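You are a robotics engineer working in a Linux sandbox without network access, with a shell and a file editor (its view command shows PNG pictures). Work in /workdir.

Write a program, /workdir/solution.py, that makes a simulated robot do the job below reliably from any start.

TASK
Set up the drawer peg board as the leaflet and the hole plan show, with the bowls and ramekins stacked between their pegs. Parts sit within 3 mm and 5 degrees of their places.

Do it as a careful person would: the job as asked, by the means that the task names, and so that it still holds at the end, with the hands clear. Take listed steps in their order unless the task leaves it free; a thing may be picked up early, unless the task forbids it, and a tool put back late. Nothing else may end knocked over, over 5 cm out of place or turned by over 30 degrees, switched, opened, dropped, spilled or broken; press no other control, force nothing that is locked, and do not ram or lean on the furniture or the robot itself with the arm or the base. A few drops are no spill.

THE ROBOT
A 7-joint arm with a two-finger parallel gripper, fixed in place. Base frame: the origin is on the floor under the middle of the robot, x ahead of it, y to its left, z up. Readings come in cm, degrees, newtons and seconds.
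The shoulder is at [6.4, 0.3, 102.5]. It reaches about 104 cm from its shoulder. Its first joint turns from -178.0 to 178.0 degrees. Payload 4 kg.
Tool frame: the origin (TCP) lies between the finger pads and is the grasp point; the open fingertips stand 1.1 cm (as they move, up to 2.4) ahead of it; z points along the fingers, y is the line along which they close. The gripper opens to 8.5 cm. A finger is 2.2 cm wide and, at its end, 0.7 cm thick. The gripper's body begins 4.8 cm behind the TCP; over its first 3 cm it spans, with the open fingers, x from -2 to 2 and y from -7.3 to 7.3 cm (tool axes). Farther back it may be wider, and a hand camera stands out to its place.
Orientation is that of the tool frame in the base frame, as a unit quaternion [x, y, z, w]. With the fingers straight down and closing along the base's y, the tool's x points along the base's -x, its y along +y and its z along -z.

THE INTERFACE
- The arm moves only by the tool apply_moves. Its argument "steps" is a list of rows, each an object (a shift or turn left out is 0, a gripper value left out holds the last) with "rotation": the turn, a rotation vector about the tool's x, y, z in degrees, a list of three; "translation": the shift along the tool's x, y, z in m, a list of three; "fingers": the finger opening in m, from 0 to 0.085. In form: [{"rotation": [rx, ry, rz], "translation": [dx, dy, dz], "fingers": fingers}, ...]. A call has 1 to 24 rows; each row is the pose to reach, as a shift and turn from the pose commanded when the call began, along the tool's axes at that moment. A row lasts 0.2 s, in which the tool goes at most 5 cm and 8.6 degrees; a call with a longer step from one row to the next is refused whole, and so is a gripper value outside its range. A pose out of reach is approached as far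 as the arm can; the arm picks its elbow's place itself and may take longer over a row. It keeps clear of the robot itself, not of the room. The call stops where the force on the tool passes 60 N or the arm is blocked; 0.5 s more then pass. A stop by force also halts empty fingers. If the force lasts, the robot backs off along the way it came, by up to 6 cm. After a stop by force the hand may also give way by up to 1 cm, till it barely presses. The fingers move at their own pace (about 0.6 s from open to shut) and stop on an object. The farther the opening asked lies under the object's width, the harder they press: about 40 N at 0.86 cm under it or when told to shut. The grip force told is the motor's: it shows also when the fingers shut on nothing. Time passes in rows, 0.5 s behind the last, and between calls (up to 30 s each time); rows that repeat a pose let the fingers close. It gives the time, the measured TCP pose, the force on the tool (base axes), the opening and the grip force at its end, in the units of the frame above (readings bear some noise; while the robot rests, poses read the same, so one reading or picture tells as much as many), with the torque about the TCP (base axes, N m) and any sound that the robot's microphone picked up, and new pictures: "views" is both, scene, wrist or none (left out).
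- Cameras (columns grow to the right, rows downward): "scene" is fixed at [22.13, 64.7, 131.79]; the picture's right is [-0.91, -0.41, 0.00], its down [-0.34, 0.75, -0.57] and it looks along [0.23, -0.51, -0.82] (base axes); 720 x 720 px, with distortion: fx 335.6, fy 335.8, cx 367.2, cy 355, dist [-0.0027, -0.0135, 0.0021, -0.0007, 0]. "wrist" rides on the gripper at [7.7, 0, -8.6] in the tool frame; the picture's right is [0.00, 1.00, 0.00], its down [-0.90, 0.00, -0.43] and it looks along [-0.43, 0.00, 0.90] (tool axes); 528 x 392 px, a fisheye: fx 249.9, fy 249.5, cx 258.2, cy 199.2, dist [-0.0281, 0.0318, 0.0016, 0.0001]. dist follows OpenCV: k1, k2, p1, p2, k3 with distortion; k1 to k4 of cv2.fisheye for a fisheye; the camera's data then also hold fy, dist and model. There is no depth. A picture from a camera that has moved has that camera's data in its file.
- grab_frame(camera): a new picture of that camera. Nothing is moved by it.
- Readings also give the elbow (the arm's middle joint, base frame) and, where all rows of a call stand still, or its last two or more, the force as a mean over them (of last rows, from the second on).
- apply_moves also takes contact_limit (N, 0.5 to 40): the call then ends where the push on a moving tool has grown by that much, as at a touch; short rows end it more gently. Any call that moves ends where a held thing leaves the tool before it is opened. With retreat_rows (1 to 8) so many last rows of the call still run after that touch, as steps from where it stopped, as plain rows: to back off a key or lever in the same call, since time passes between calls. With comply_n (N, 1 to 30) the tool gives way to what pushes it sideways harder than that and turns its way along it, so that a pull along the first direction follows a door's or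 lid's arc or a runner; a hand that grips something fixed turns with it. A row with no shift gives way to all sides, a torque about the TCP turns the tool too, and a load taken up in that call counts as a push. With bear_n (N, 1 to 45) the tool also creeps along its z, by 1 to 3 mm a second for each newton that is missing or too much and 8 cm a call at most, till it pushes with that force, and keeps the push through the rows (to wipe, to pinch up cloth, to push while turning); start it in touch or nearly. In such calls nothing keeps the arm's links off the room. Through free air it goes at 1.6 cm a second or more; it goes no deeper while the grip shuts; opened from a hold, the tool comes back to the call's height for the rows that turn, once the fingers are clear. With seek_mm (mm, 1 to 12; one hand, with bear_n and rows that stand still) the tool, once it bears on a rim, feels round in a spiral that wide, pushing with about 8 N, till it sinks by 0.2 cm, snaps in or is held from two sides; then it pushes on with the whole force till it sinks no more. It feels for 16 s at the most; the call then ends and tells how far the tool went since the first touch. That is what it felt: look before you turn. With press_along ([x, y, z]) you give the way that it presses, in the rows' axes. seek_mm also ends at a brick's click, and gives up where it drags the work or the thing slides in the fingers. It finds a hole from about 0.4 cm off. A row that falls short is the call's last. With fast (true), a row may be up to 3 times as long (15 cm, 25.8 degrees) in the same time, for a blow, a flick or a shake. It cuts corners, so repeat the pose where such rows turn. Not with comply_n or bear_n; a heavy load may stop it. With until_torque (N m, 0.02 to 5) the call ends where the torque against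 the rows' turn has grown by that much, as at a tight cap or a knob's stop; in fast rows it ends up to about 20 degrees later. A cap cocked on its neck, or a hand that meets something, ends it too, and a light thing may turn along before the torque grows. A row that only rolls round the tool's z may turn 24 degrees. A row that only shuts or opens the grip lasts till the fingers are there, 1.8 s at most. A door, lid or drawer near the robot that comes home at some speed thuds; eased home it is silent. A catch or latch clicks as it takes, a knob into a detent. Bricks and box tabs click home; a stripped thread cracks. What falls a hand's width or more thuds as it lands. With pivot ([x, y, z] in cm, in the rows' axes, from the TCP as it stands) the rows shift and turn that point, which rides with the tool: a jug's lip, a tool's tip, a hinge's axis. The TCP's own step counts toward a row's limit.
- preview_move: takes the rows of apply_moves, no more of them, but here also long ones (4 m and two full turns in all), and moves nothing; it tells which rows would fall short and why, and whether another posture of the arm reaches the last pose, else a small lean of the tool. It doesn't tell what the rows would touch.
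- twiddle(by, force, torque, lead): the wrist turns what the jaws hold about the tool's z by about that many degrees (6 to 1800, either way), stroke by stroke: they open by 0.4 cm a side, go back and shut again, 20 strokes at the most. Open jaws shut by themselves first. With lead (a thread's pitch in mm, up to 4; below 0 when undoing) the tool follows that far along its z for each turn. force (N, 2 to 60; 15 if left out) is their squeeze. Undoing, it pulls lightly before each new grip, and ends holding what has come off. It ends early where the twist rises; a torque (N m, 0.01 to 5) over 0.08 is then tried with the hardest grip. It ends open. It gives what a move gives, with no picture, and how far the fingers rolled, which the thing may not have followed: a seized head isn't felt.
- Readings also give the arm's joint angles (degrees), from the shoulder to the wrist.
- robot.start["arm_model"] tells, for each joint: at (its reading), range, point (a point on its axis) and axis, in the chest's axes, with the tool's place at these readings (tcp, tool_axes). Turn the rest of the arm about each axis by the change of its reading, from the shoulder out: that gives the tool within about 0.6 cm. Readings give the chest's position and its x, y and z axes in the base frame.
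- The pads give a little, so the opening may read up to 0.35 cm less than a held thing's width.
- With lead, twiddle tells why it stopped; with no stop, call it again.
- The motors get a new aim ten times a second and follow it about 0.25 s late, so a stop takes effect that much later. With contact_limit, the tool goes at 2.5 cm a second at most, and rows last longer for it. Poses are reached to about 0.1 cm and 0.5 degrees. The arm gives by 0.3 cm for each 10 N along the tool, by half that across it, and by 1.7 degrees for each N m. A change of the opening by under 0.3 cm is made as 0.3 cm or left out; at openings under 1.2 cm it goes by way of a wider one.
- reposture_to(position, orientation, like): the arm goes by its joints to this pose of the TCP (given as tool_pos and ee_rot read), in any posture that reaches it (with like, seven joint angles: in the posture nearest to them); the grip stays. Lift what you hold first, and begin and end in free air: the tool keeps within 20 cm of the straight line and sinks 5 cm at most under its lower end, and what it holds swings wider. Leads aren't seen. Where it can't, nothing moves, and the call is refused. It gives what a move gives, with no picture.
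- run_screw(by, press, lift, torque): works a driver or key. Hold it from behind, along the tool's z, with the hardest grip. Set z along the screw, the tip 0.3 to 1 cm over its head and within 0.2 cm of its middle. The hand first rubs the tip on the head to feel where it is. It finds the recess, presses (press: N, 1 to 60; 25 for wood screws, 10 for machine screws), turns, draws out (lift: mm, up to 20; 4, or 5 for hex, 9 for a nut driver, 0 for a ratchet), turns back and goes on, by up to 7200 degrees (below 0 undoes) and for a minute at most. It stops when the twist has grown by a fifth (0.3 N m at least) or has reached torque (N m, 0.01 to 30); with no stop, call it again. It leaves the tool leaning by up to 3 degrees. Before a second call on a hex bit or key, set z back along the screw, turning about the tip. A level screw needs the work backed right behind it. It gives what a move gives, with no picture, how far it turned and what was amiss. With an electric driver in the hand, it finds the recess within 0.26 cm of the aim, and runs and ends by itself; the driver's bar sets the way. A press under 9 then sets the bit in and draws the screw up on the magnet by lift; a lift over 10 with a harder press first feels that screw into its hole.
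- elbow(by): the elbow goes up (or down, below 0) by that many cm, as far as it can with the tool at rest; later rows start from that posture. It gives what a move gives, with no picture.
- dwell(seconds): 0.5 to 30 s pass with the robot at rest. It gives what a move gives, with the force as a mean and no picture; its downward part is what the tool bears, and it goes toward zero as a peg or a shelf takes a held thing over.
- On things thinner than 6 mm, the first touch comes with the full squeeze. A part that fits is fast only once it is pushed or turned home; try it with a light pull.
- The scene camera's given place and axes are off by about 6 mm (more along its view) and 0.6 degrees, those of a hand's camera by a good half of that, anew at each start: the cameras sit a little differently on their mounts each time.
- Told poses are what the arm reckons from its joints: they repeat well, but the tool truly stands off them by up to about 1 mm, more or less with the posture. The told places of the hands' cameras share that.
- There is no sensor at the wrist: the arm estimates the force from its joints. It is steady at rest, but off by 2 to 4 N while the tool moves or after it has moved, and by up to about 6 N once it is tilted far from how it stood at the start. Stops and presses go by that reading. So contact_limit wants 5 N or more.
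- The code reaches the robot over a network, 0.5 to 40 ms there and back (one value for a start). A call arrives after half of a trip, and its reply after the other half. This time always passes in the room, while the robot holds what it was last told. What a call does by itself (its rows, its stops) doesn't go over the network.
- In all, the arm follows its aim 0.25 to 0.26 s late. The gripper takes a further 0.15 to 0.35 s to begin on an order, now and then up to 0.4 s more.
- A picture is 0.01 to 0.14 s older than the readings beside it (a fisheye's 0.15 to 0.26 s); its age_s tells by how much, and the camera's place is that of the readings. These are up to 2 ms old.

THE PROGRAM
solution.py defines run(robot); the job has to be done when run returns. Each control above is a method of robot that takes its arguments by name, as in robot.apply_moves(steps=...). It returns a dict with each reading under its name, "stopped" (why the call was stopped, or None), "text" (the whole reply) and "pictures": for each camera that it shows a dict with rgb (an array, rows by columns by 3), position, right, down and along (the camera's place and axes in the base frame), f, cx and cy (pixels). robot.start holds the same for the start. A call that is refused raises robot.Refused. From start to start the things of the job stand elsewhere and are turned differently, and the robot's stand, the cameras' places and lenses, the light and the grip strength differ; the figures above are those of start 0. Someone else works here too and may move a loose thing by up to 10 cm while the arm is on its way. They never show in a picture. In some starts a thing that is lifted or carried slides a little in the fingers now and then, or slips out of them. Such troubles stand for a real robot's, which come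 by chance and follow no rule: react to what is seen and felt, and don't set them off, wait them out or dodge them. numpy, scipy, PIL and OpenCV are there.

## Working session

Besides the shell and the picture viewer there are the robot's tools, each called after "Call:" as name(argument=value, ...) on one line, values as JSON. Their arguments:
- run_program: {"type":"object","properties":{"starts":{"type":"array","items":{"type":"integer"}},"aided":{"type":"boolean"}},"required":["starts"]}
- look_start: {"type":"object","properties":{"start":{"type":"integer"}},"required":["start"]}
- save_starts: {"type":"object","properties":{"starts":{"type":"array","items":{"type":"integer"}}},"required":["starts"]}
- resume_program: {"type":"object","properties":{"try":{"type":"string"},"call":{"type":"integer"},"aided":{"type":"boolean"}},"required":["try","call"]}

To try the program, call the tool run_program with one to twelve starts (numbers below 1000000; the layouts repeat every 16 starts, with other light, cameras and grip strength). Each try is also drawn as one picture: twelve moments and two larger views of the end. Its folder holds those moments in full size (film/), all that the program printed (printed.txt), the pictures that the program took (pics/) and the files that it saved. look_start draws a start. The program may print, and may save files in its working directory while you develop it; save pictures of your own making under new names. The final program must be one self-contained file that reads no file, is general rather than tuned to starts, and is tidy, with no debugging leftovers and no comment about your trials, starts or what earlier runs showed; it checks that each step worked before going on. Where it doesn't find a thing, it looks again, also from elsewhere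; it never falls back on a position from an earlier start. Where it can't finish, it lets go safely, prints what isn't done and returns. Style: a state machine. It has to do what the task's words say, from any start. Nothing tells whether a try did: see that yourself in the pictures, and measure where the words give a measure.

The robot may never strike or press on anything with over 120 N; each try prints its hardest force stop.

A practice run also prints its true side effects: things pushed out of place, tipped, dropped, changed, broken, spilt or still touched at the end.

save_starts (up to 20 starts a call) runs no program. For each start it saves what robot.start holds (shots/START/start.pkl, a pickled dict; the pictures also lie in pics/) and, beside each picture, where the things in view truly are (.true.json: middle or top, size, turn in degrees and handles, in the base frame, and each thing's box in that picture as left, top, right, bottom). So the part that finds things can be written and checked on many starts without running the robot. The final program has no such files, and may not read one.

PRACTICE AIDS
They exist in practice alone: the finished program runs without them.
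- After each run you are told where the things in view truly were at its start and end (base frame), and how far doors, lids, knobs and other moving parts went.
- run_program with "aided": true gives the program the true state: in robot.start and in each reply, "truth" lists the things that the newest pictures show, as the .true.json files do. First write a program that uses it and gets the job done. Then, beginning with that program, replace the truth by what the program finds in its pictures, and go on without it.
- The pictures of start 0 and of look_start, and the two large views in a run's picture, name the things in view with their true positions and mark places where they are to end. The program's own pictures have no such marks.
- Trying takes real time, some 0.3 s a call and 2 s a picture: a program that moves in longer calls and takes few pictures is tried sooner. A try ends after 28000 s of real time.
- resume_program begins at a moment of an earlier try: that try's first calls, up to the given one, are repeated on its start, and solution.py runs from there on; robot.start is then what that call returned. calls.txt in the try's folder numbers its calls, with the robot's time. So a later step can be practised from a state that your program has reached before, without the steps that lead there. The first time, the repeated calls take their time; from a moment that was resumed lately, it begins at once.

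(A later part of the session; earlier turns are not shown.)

View /workdir/tmp/m0.png

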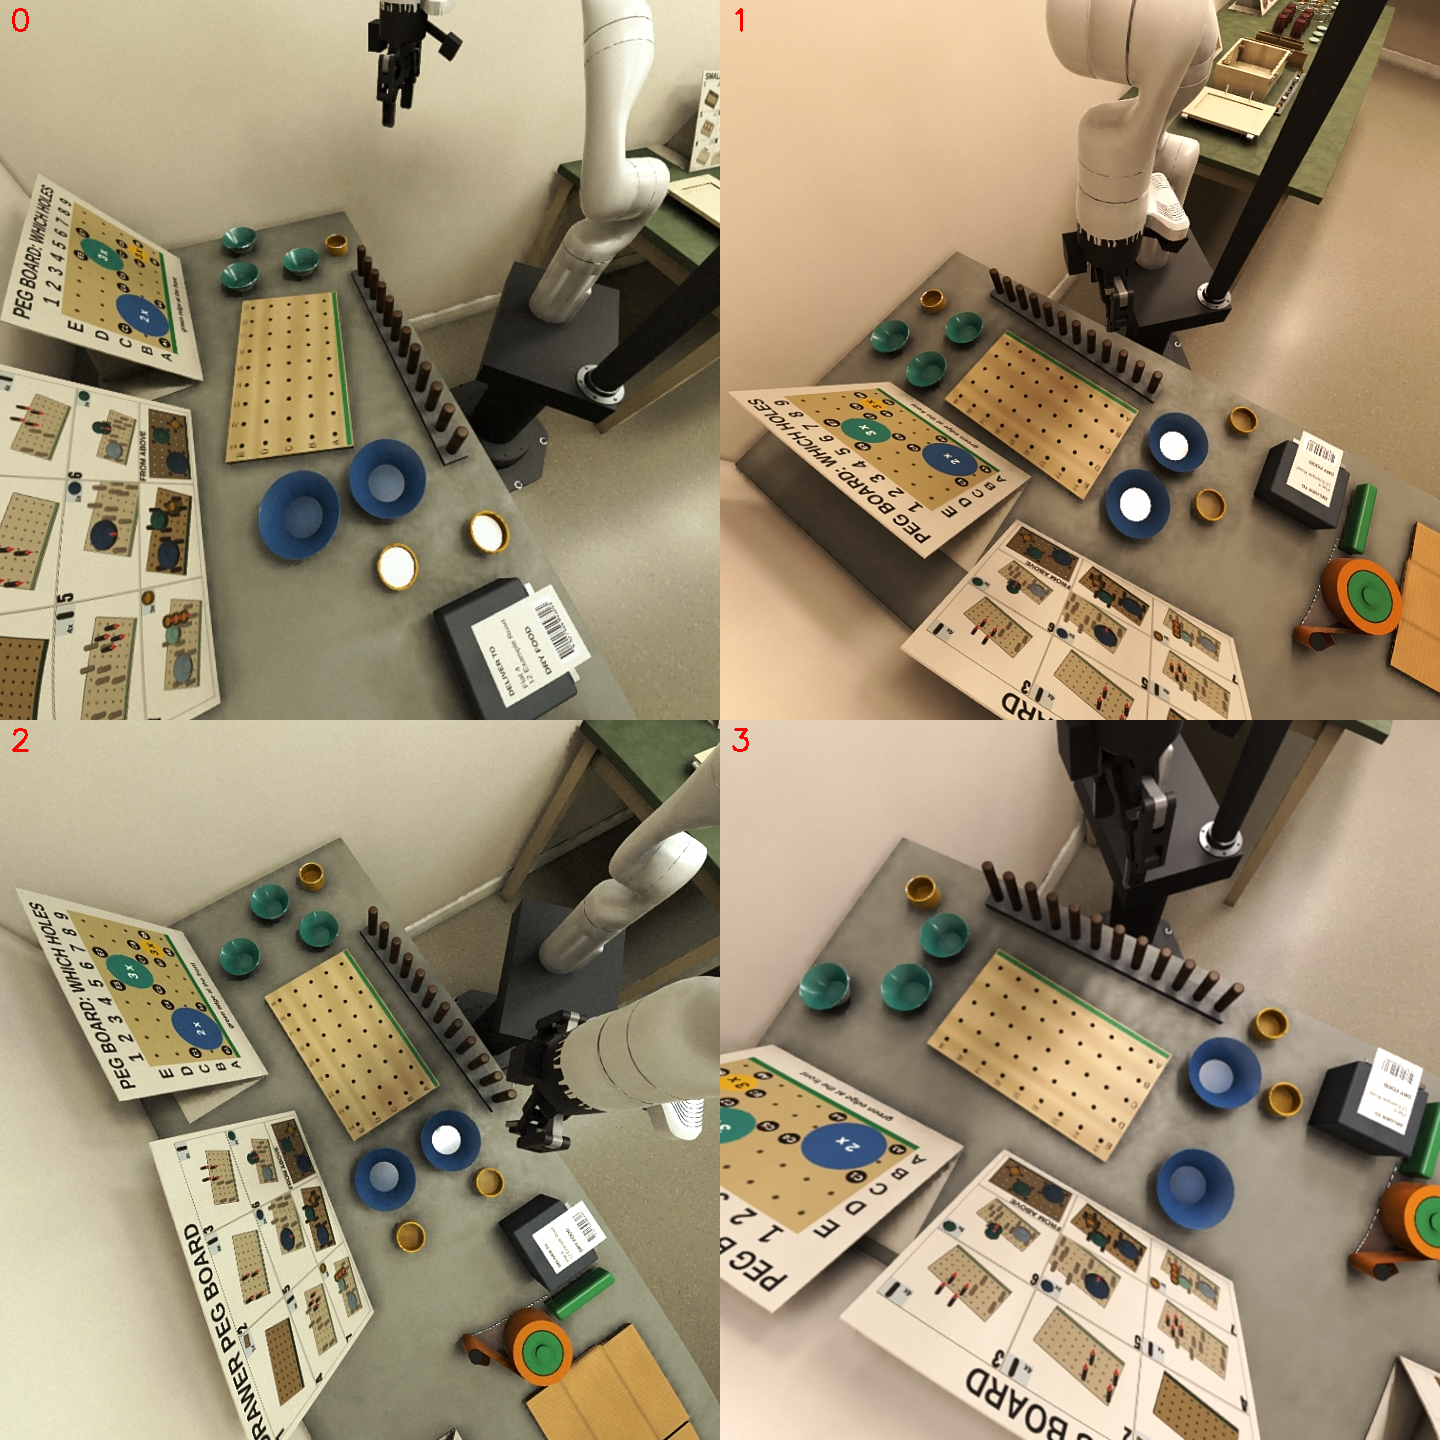

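View /workdir/tmp/m1.png

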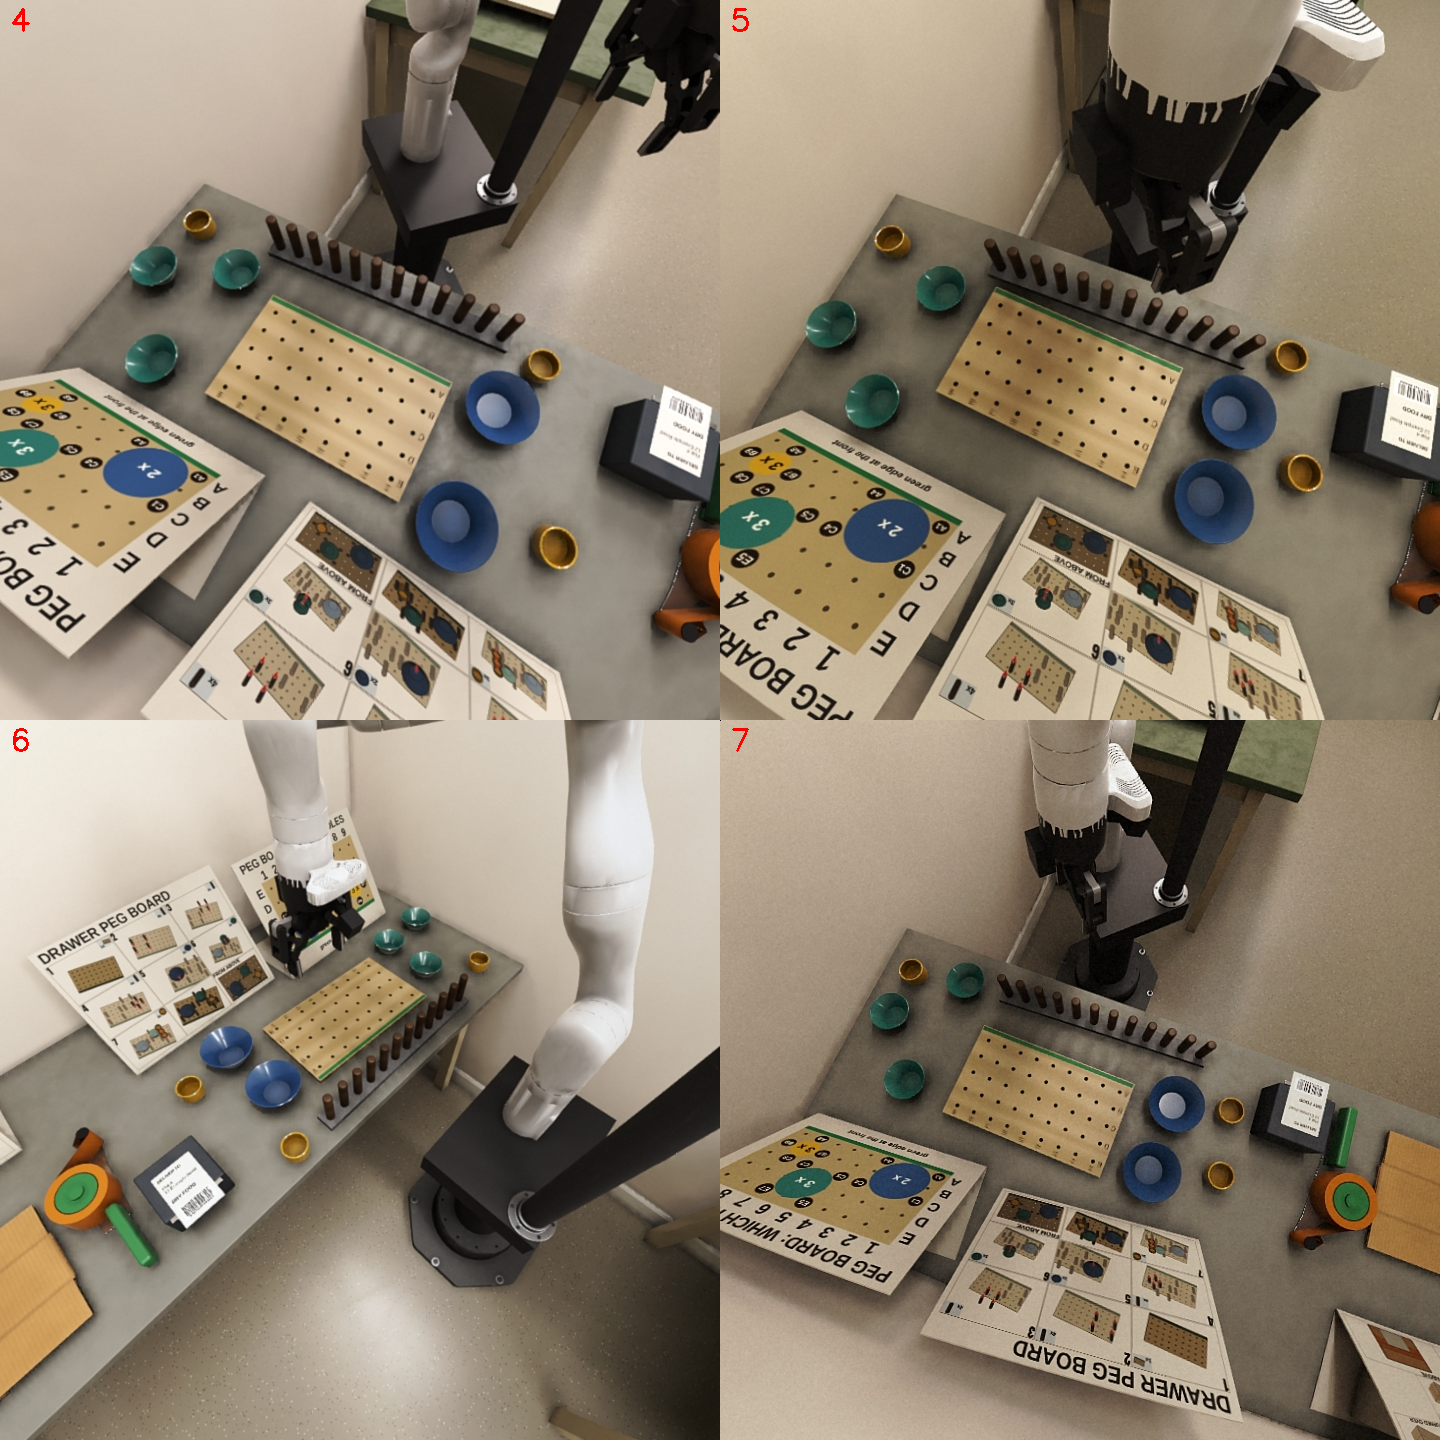

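View /workdir/tmp/m2.png

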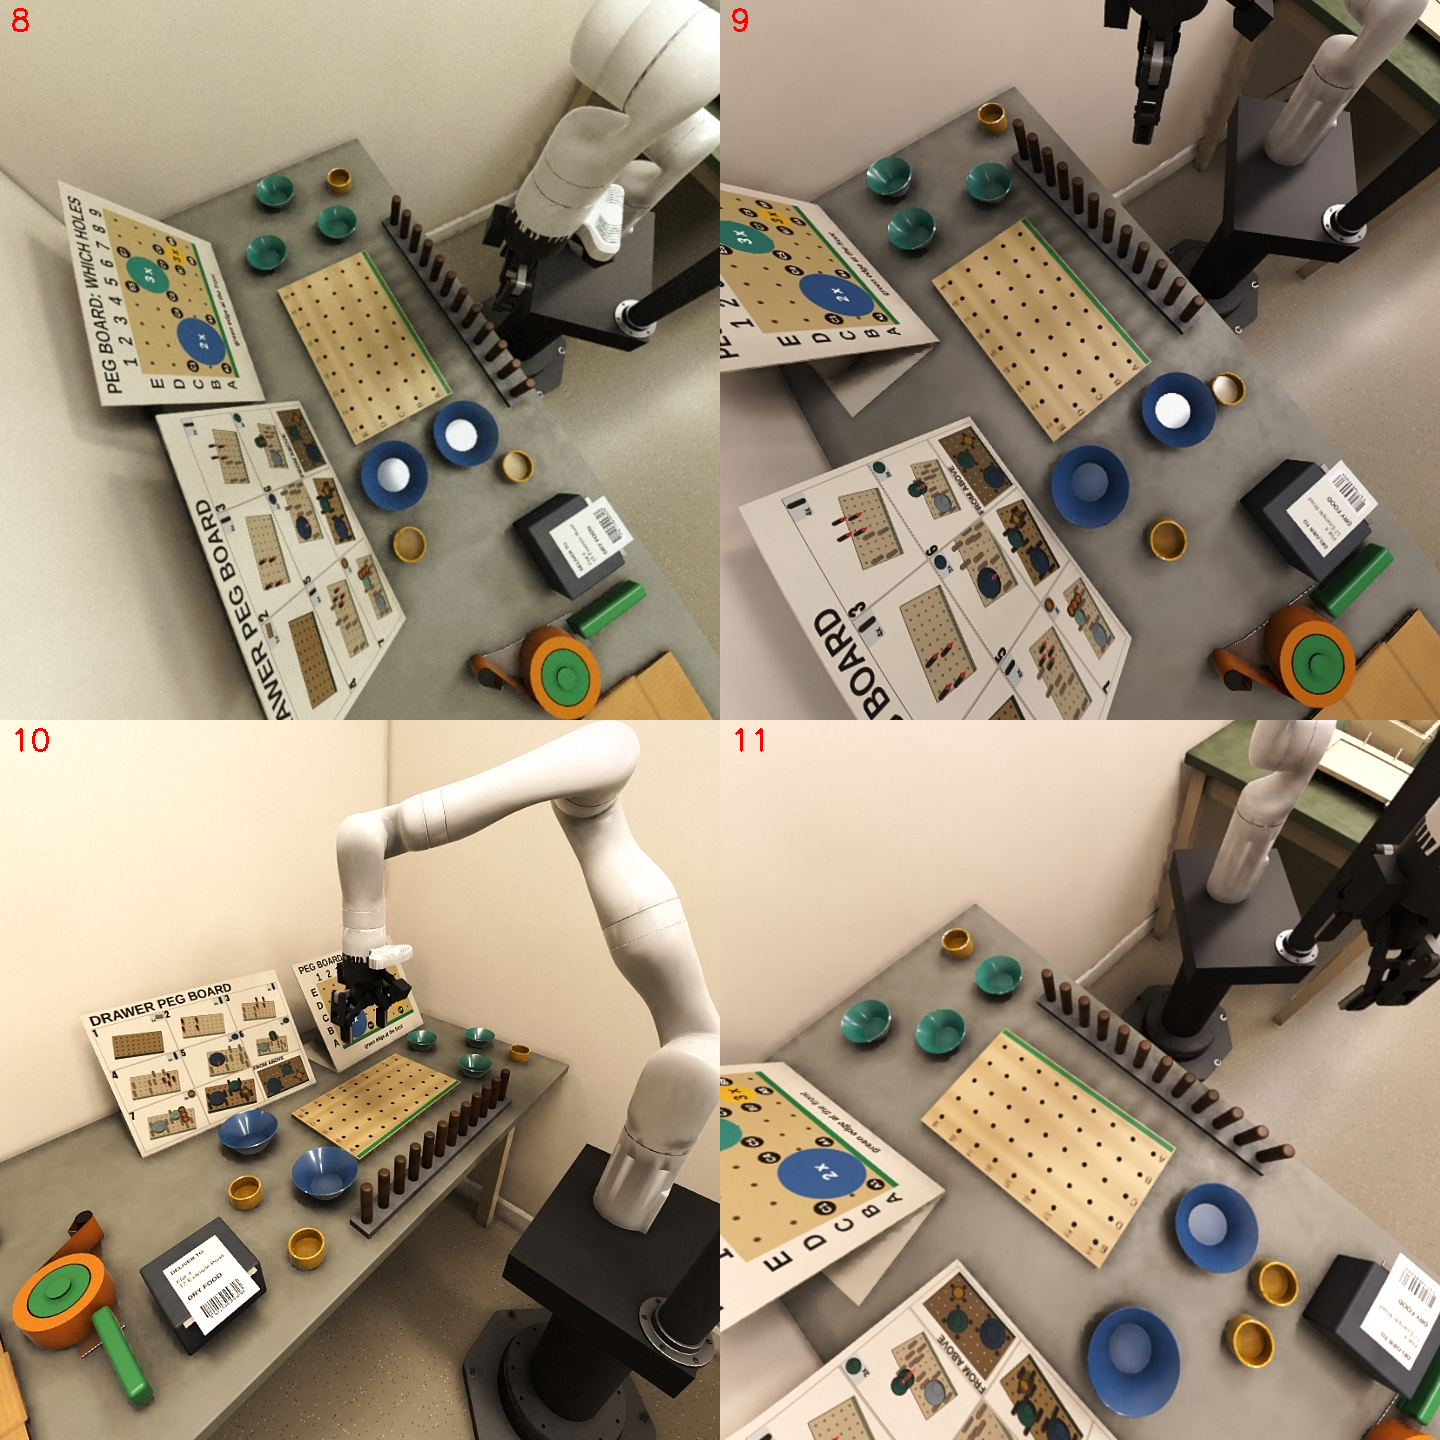

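View /workdir/tmp/m3.png

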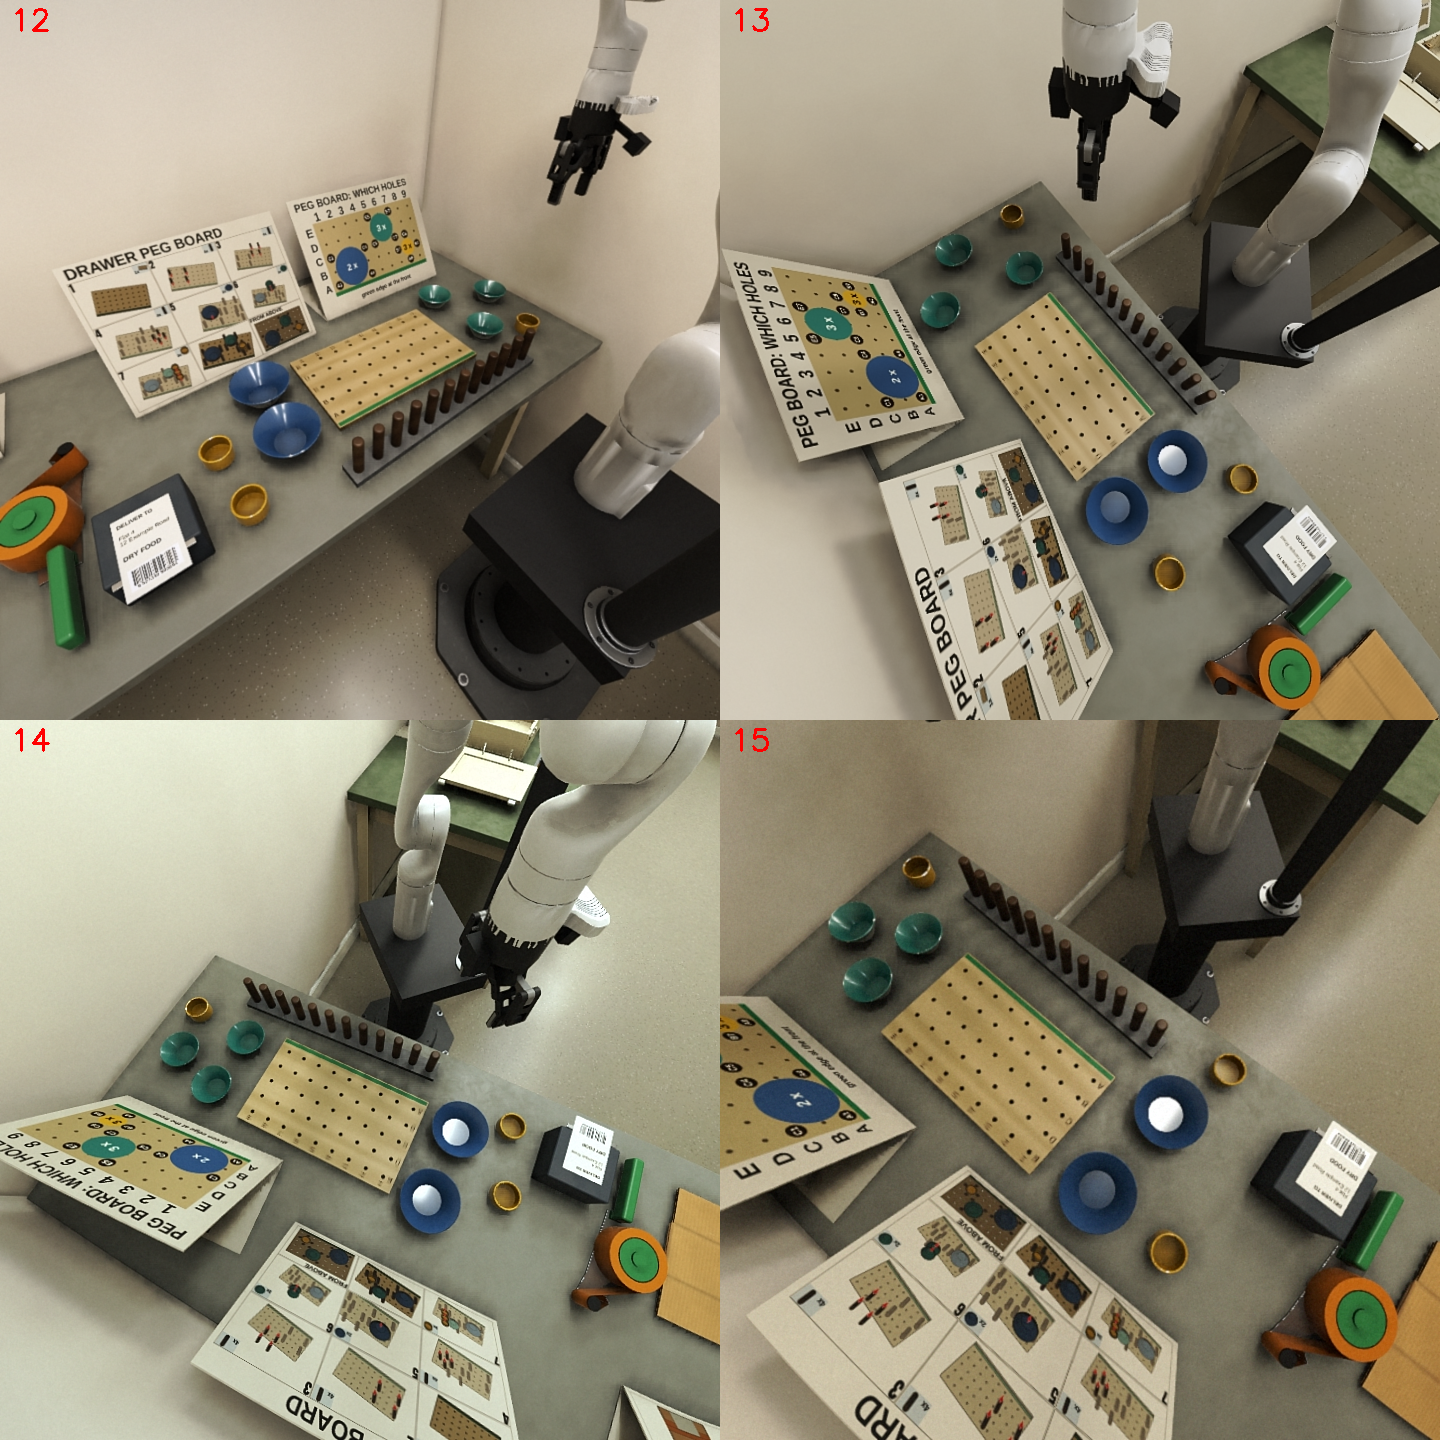

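```bash
cd /workdir; cat > tmp/z.py <<'E'
import pickle, numpy as np, cv2, json
def L(s,c='scene'): return pickle.load(open(f'shots/{s}/start.pkl','rb'))['pictures'][c]['rgb'][:,:,::-1].copy()
def warp(im,q,w,h):
    H=cv2.getPerspectiveTransform(np.float32(q),np.float32([[0,0],[w,0],[w,h],[0,h]]))
    return cv2.warpPerspective(im,H,(w,h),flags=cv2.INTER_CUBIC)
a=warp(L(13),[(80,461),(0,248),(187,280),(244,421)],900,700)
b=warp(L(7),[(521,700),(200,614),(285,468),(478,518)],900,700)
cv2.imwrite('tmp/z.png',np.hstack([a,b]))
ims=[L(s,'wrist') for s in range(16)]
cv2.imwrite('tmp/w.png',np.vstack([np.hstack(ims[4*i:4*i+4]) for i in range(4)]))
E
python3 tmp/z.py
```

```text
(no output)
```

View /workdir/tmp/z.png

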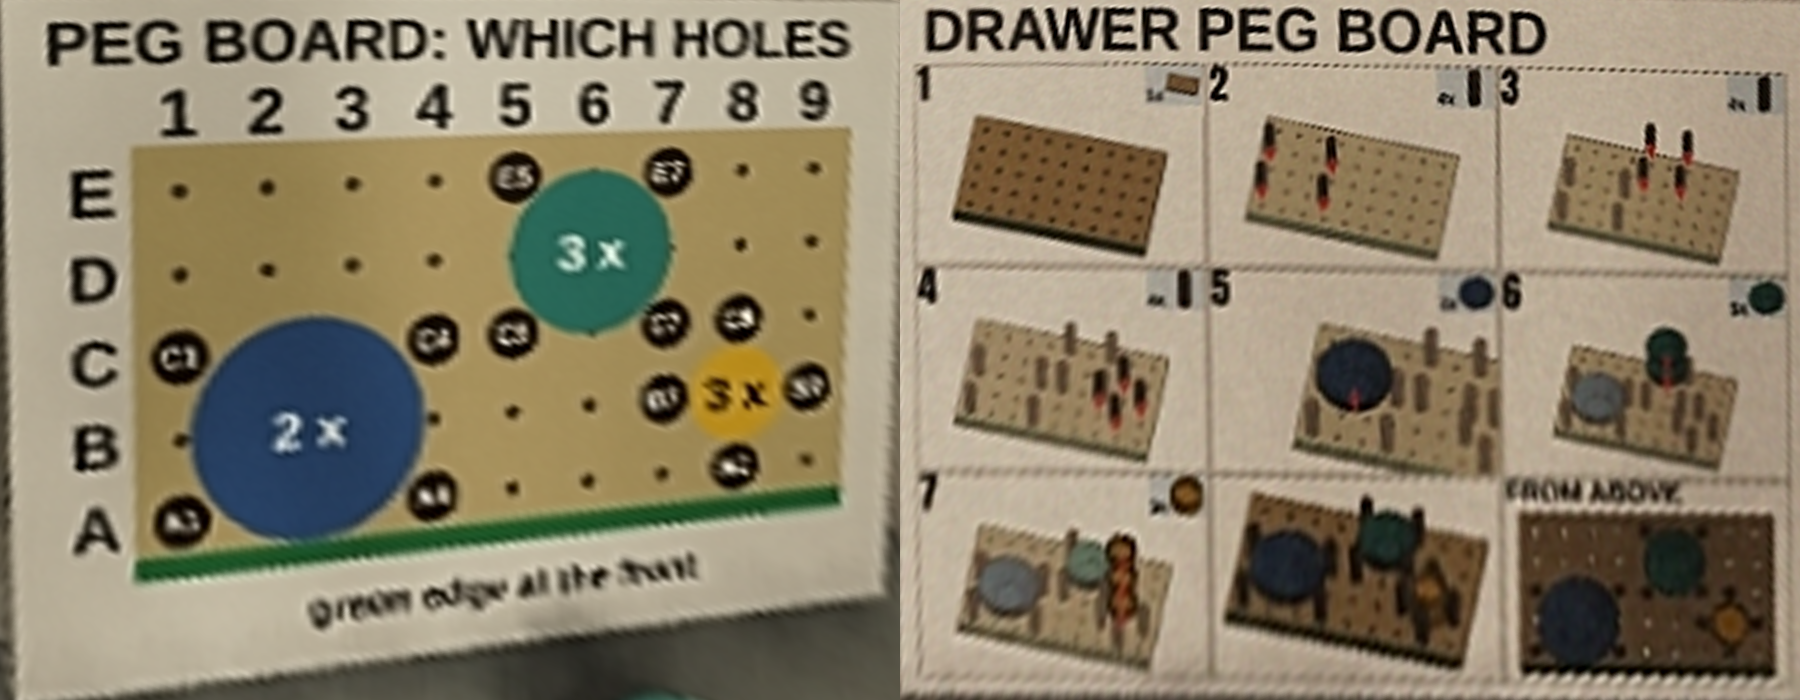

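View /workdir/tmp/w.png

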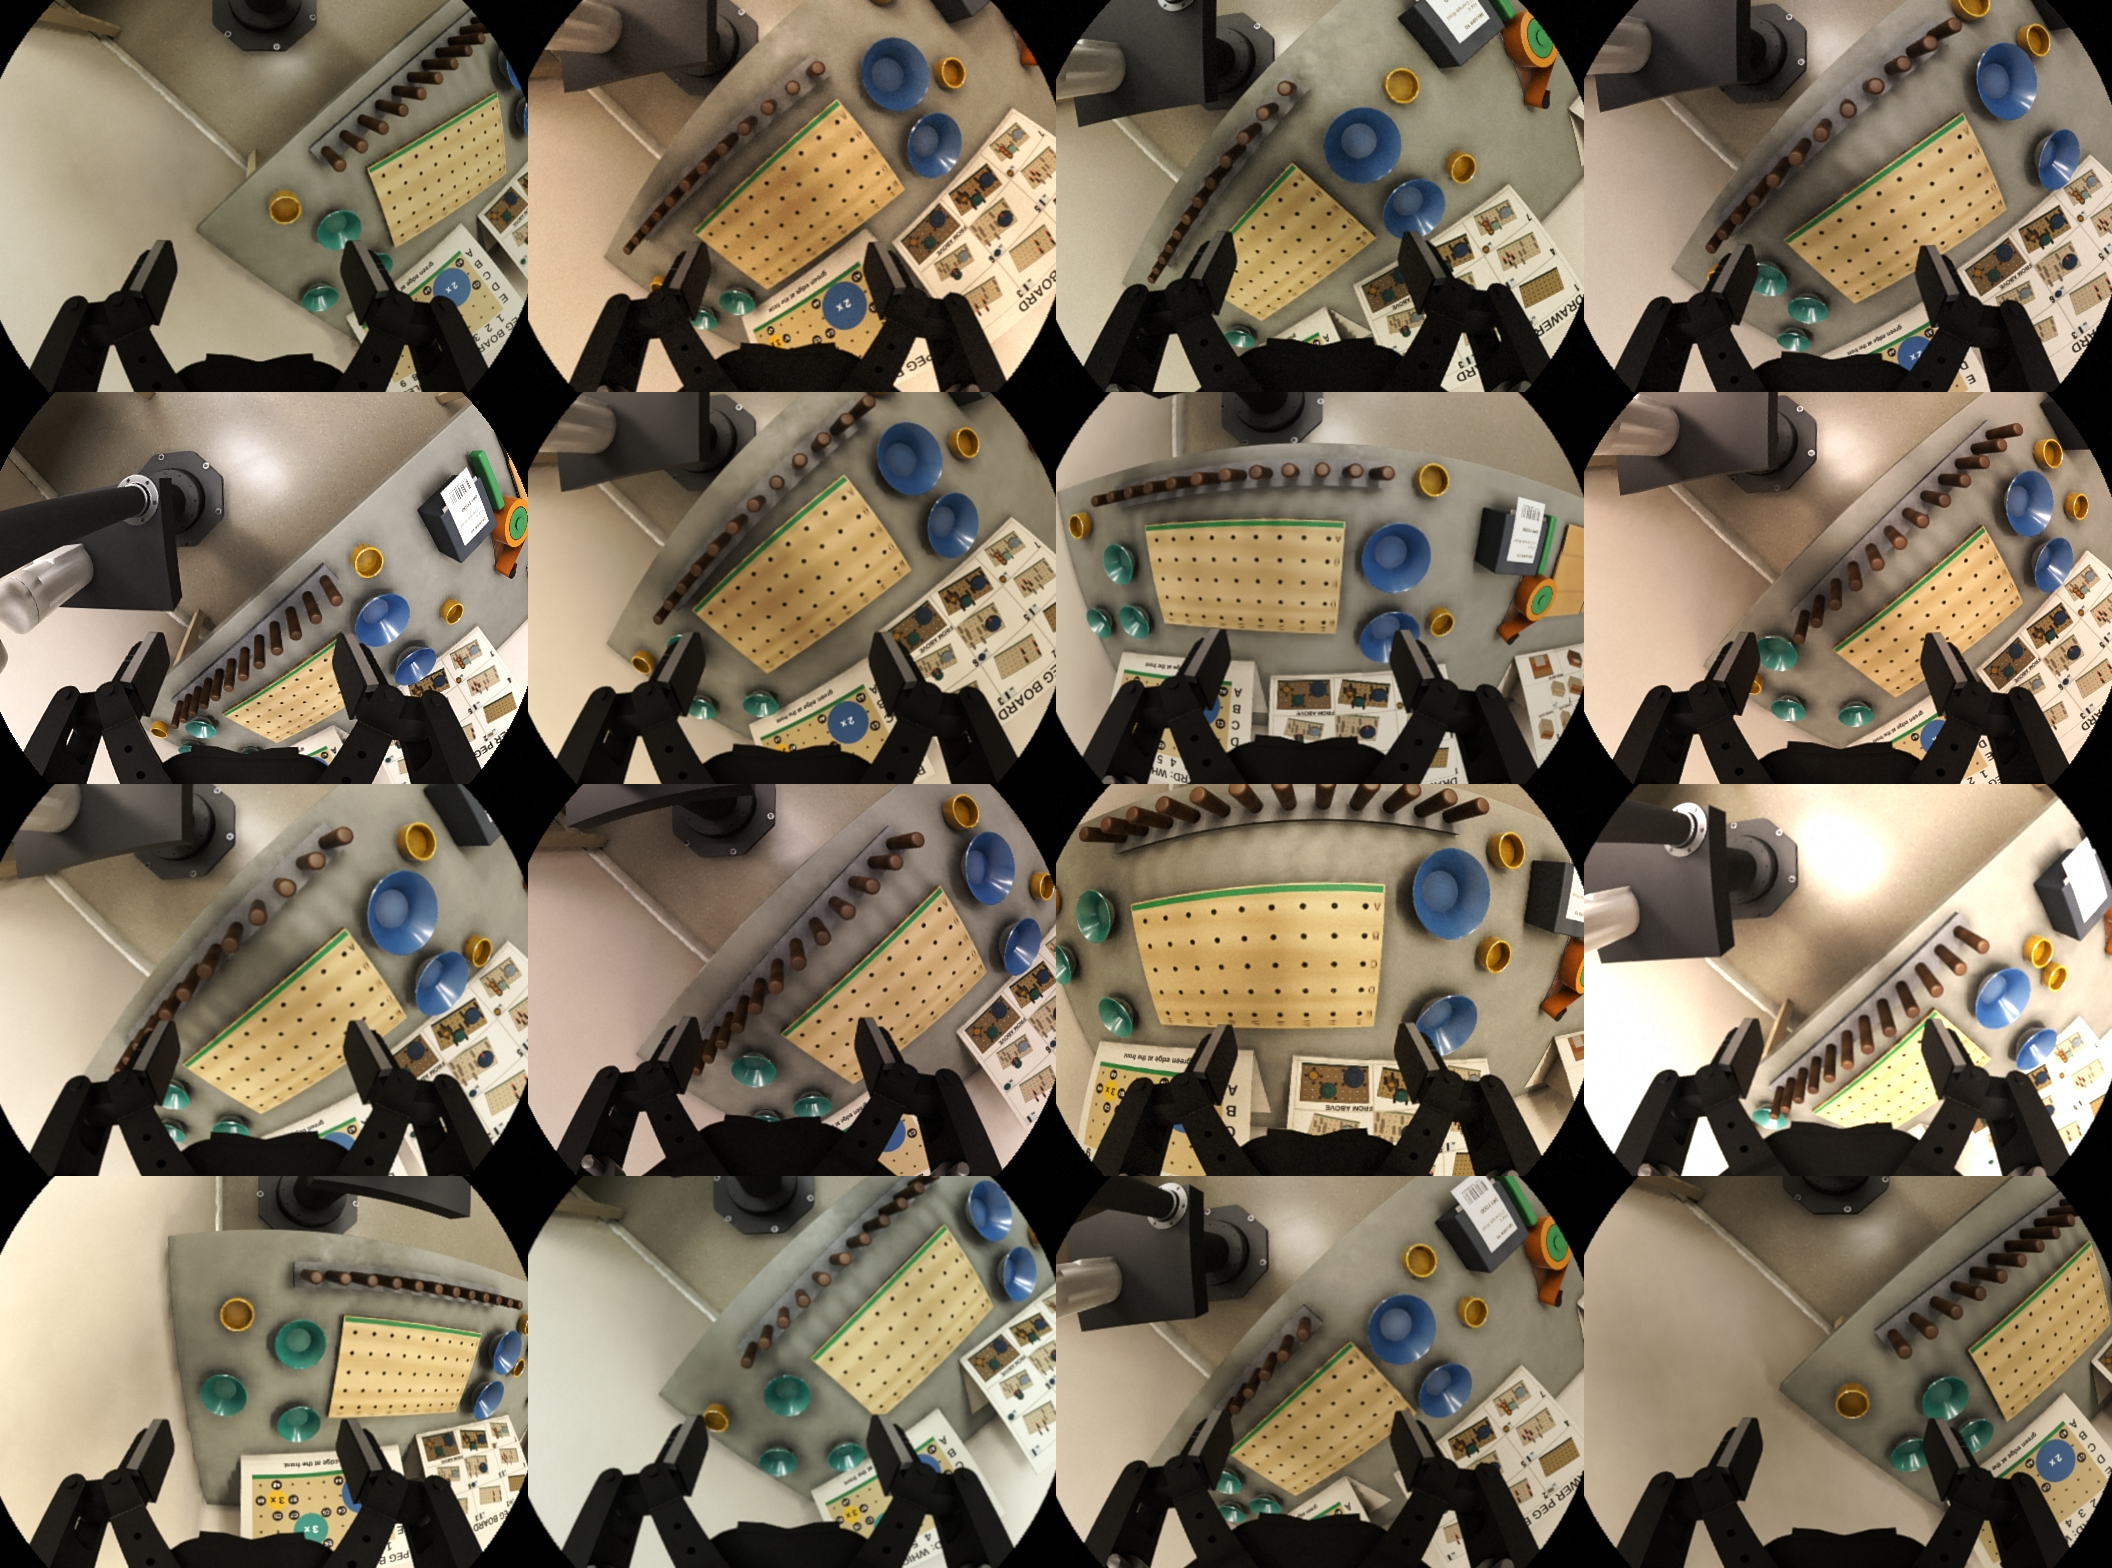

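```bash
cd /workdir; mkdir -p dev; cat > dev/base.py <<'E'
import numpy as np, pickle, cv2
from scipy.spatial.transform import Rotation as Rot
np.set_printoptions(precision=3, suppress=True, linewidth=160)
DOWN=np.diag([-1.,1,-1])
def Rz(a): return Rot.from_euler('z',a,degrees=True).as_matrix()
def Rx(a): return Rot.from_euler('x',a,degrees=True).as_matrix()
def Ry(a): return Rot.from_euler('y',a,degrees=True).as_matrix()
def down(yaw): return Rz(yaw)@DOWN
class A:
    def __init__(s,robot):
        s.r=robot; s.log=[]; s.take(robot.start,'start'); s.f=0.085
    def take(s,d,tag=''):
        s.d=d; s.p=np.array(d['tool_pos'],float); s.R=Rot.from_quat(d['ee_rot']).as_matrix()
        s.log.append((tag,d)); return d
    def move(s,p=None,R=None,f=None,step=4.0,views=None,tag='',hold=0,**kw):
        p=s.p if p is None else np.array(p,float); R=s.R if R is None else R
        while True:
            t=s.R.T@(p-s.p); rv=Rot.from_matrix(s.R.T@R).as_rotvec(degrees=True)
            n=max(1,int(np.ceil(max(np.linalg.norm(t)/step,np.linalg.norm(rv)/8.0))))
            m=min(n,24-hold)
            if f is not None: s.f=f/100
            rows=[dict(translation=list(t*(i+1)/n/100),rotation=list(rv*(i+1)/n),fingers=s.f) for i in range(m)]
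            k=dict(kw)
            if m==n:
                rows+=[rows[-1]]*hold
                if views: k['views']=views
            d=s.take(s.r.apply_moves(steps=rows,**k),tag)
            if m==n or d['stopped']: break
        e=Rot.from_matrix(s.R.T@R).as_rotvec(degrees=True)
        print(tag,'t',d['clock'],'p',s.p,'err',s.p-p,e,'F',d['wrist_force'],'op',d['opening'],d['grasp_force'],'q',d['joint angles'],d['stopped'] or '')
        return d
    def grab(s,c='wrist',tag=''):
        d=s.r.grab_frame(camera=c); s.log.append((tag,d)); return d
    def save(s,n='log.pkl'): pickle.dump(s.log,open(n,'wb'))
def thing(d,name): return [t for t in (d['truth']['things'] if isinstance(d['truth'],dict) else d['truth']) if t['name']==name]
E
cat > dev/e1.py <<'E'
def run(robot):
    a=A(robot)
    print(robot.start['truth'])
    b=thing(robot.start,'drawer peg board')[0]
    c=np.array(b['centre']); c[2]=75.5; yaw=b['yaw']
    B=Rz(yaw)
    def W(u,v,z): return c+B@np.array([u,v,z])
    az=yaw+90
    try:
        a.move(W(0,-3,30),down(az-90),views='both',tag='v0')
        print(a.d['text'])
        a.move(W(0,-3,30),down(az-90),tag='again')
        g=a.grab(); print(g.keys(), g['text'])
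        a.move(W(0,-3,18),down(az-90),views='wrist',tag='v1')
        a.move(W(8,0,12),down(az-90),views='wrist',tag='v2')
        a.move(W(-8,0,12),down(az-90),views='wrist',tag='v3')
        a.move(W(0,-6,18),down(az-180),views='wrist',tag='v4')
        a.move(W(0,-3,18),down(az-270),views='wrist',tag='v5')
        a.move(W(0,-3,30),down(az-270),views='wrist',tag='v6')
        a.move(W(0,-3,30),down(az-180),views='wrist',tag='v7')
        a.move(W(0,-3,30),down(az-45),views='wrist',tag='v8')
        a.move(W(-22,8,25),down(az-30)@Ry(-20),views='wrist',tag='leaflet')
        a.move(W(-28,0,12),down(az-90),views='wrist',tag='blue')
        a.move(W(-40,0,12),down(az-90),views='wrist',tag='ram')
        a.move(W(-40,0,25),down(az-90),tag='up')
        a.move(W(28,0,25),down(az-90),views='wrist',tag='teal')
        a.move(W(28,-4,12),down(az-90),views='wrist',tag='teal')
    finally:
        a.save()
E
cat dev/base.py dev/e1.py > solution.py
```

```text
(no output)
```

Call:
run_program(starts=[0], aided=true)

```text
start 0: the program ran to its end; ended at 16 s after 17 calls; force stops 0; side effects: none; picture: runs/003_start0/film.png
truly, at the start (base frame, cm): drawer peg board middle [51.8, 38.1, 74.7], turned -58.0 degrees; drawer peg middle [17.5, 41.8, 78.9], turned -46.0 degrees; drawer peg middle [20.4, 38.8, 78.9], turned -46.0 degrees; drawer peg middle [23.3, 35.8, 78.9], turned -46.0 degrees; drawer peg middle [26.2, 32.8, 78.9], turned -46.0 degrees; drawer peg middle [29.1, 29.8, 78.9], turned -46.0 degrees; drawer peg middle [32.1, 26.7, 78.9], turned -46.0 degrees; drawer peg middle [35.0, 23.7, 78.9], turned -46.0 degrees; drawer peg middle [37.9, 20.7, 78.9], turned -46.0 degrees; drawer peg middle [40.8, 17.7, 78.9], turned -46.0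 degrees; drawer peg middle [43.7, 14.7, 78.9], turned -46.0 degrees; drawer peg middle [46.7, 11.6, 78.9], turned -46.0 degrees; drawer peg middle [49.6, 8.6, 78.9], turned -46.0 degrees; blue dessert bowl middle [25.5, 51.4, 76.6], turned -45.0 degrees; blue dessert bowl middle [35.2, 61.2, 76.6], turned -46.0 degrees; teal dip bowl middle [64.0, 12.4, 76.0], turned -45.0 degrees
truly, at the end (base frame, cm): drawer peg board middle [51.8, 38.1, 74.7], turned -58.0 degrees; drawer peg middle [17.5, 41.8, 78.9], turned -46.0 degrees; drawer peg middle [20.4, 38.8, 78.9], turned -46.0 degrees; drawer peg middle [23.3, 35.8, 78.9], turned -46.0 degrees; drawer peg middle [26.2, 32.8, 78.9], turned -46.0 degrees; drawer peg middle [29.1, 29.8, 78.9], turned -46.0 degrees; drawer peg middle [32.1, 26.7, 78.9], turned -46.0 degrees; drawer peg middle [35.0, 23.7, 78.9], turned -46.0 degrees; drawer peg middle [37.9, 20.7, 78.9], turned -46.0 degrees; drawer peg middle [40.8, 17.7, 78.9], turned -46.0 degrees; drawer peg middle [43.7, 14.7, 78.9], turned -46.0 degrees; drawer peg middle [46.7, 11.6, 78.9], turned -46.0 degrees; drawer peg middle [49.6, 8.6, 78.9], turned -46.0 degrees; blue dessert bowl middle [25.5, 51.4, 76.6], turned -45.0 degrees; blue dessert bowl middle [35.2, 61.2, 76.6], turned -46.0 degrees; teal dip bowl middle [64.0, 12.4, 76.0], turned -45.0 degrees
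 [-0.4, -0.6, -0.3] op 8.52 0.1 q [175.3, -48.6, 94.3, 70.0, 49.7, 99.7, 67.8] 
dict_keys(['stopped', 'text', 'taken', 'truth', 'pictures']) taken
v1 t 4.2 p [ 48.91  27.58 105.55] err [-0.346 -8.93  12.05 ] [ 0.502 -0.278 12.46 ] F [-0.9, 0.1, 0.6] op 8.52 0.0 q [175.3, -48.8, 94.4, 70.0, 49.6, 99.3, 67.3] 
v2 t 4.9 p [ 49.86  27.87 103.82] err [-6.179 -3.446 16.32 ] [ 0.558 -0.178 10.82 ] F [-1.5, 0.4, -0.2] op 8.52 0.1 q [175.5, -51.8, 93.0, 70.6, 52.8, 98.9, 64.5] 
v3 t 5.7 p [ 49.88  27.97 103.66] err [  2.319 -16.914  16.16 ] [ 1.07  -0.2   10.354] F [-0.8, 0.3, -0.4] op 8.52 0.0 q [175.4, -50.0, 96.0, 71.3, 50.6, 96.5, 65.1] 
v4 t 6.4 p [ 49.86  28.19 103.33] err [ 3.148 -6.73   9.83 ] [ 0.516 -1.33  96.044] F [-0.7, 0.2, 0.1] op 8.52 0.1 q [175.3, -51.2, 94.3, 71.6, 52.0, 96.8, 59.7] 
v5 t 7.3 p [ 49.77  28.56 102.58] err [ 0.514 -7.95   9.08 ] [   0.892    1.949 -162.375] F [-0.5, 0.3, -0.8] op 8.52 0.0 q [175.5, -52.7, 92.9, 72.5, 53.5, 96.8, 69.9] 
v6 t 8.1 p [ 49.9   28.69 102.7 ] err [ 0.644 -7.82  -2.8  ] [   1.27     2.625 -158.955] F [-0.9, -0.5, -1.2] op 8.52 0.1 q [175.2, -52.2, 93.6, 72.4, 52.7, 95.8, 74.0] 
v7 t 8.8 p [ 50.    28.73 102.81] err [ 0.744 -7.78  -2.69 ] [  0.794  -2.284 109.558] F [-1.0, -0.7, -1.1] op 8.52 0.1 q [175.4, -51.4, 95.0, 72.1, 51.7, 95.2, 73.3] 
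v8 t 9.6 p [ 50.    28.72 102.9 ] err [ 0.744 -7.79  -2.6  ] [  2.08   -0.121 -25.426] F [-1.0, -0.7, -1.4] op 8.52 0.1 q [175.4, -51.3, 94.9, 72.0, 51.7, 95.3, 73.4] 
leaflet t 10.3 p [ 50.01  28.95 102.8 ] err [  3.084 -32.046   2.3  ] [ -4.427 -18.666 -39.938] F [-0.9, -1.3, -0.3] op 8.52 0.0 q [175.3, -53.1, 91.8, 72.5, 54.4, 96.6, 72.0] 
blue t 11.1 p [ 49.97  29.04 102.8 ] err [ 13.008 -32.805  15.3  ] [ 2.439 -0.825 20.076] F [-0.5, -0.9, -0.3] op 8.52 0.1 q [175.5, -51.9, 93.8, 72.5, 52.8, 95.3, 72.8] 
ram t 11.8 p [ 49.97  29.04 102.8 ] err [ 19.367 -42.982  15.3  ] [ 2.439 -0.825 19.568] F [-0.5, -0.9, -0.2] op 8.52 0.0 q [175.5, -51.8, 93.9, 72.5, 52.7, 95.3, 72.4] 
up t 12.6 p [ 49.92  29.14 102.81] err [ 19.317 -42.882   2.31 ] [ 2.439 -0.825 19.568] F [0.2, -0.8, -0.1] op 8.52 0.1 q [175.6, -51.8, 93.9, 72.4, 52.7, 95.3, 72.3] 
teal t 14.3 p [ 66.58  14.37 100.35] err [-0.058  0.015 -0.15 ] [ 0.245 -0.267  0.102] F [-0.6, 1.1, -0.6] op 8.52 0.1 q [171.5, -60.6, 102.0, 44.4, 60.7, 102.8, 85.9] 
teal t 15.8 p [63.25 12.19 87.52] err [ 0.004 -0.045  0.02 ] [ 0.045 -0.156  0.102] F [-0.1, 0.5, 0.0] op 8.52 0.1 q [160.8, -65.9, 103.8, 71.1, 62.6, 85.7, 74.3]
```

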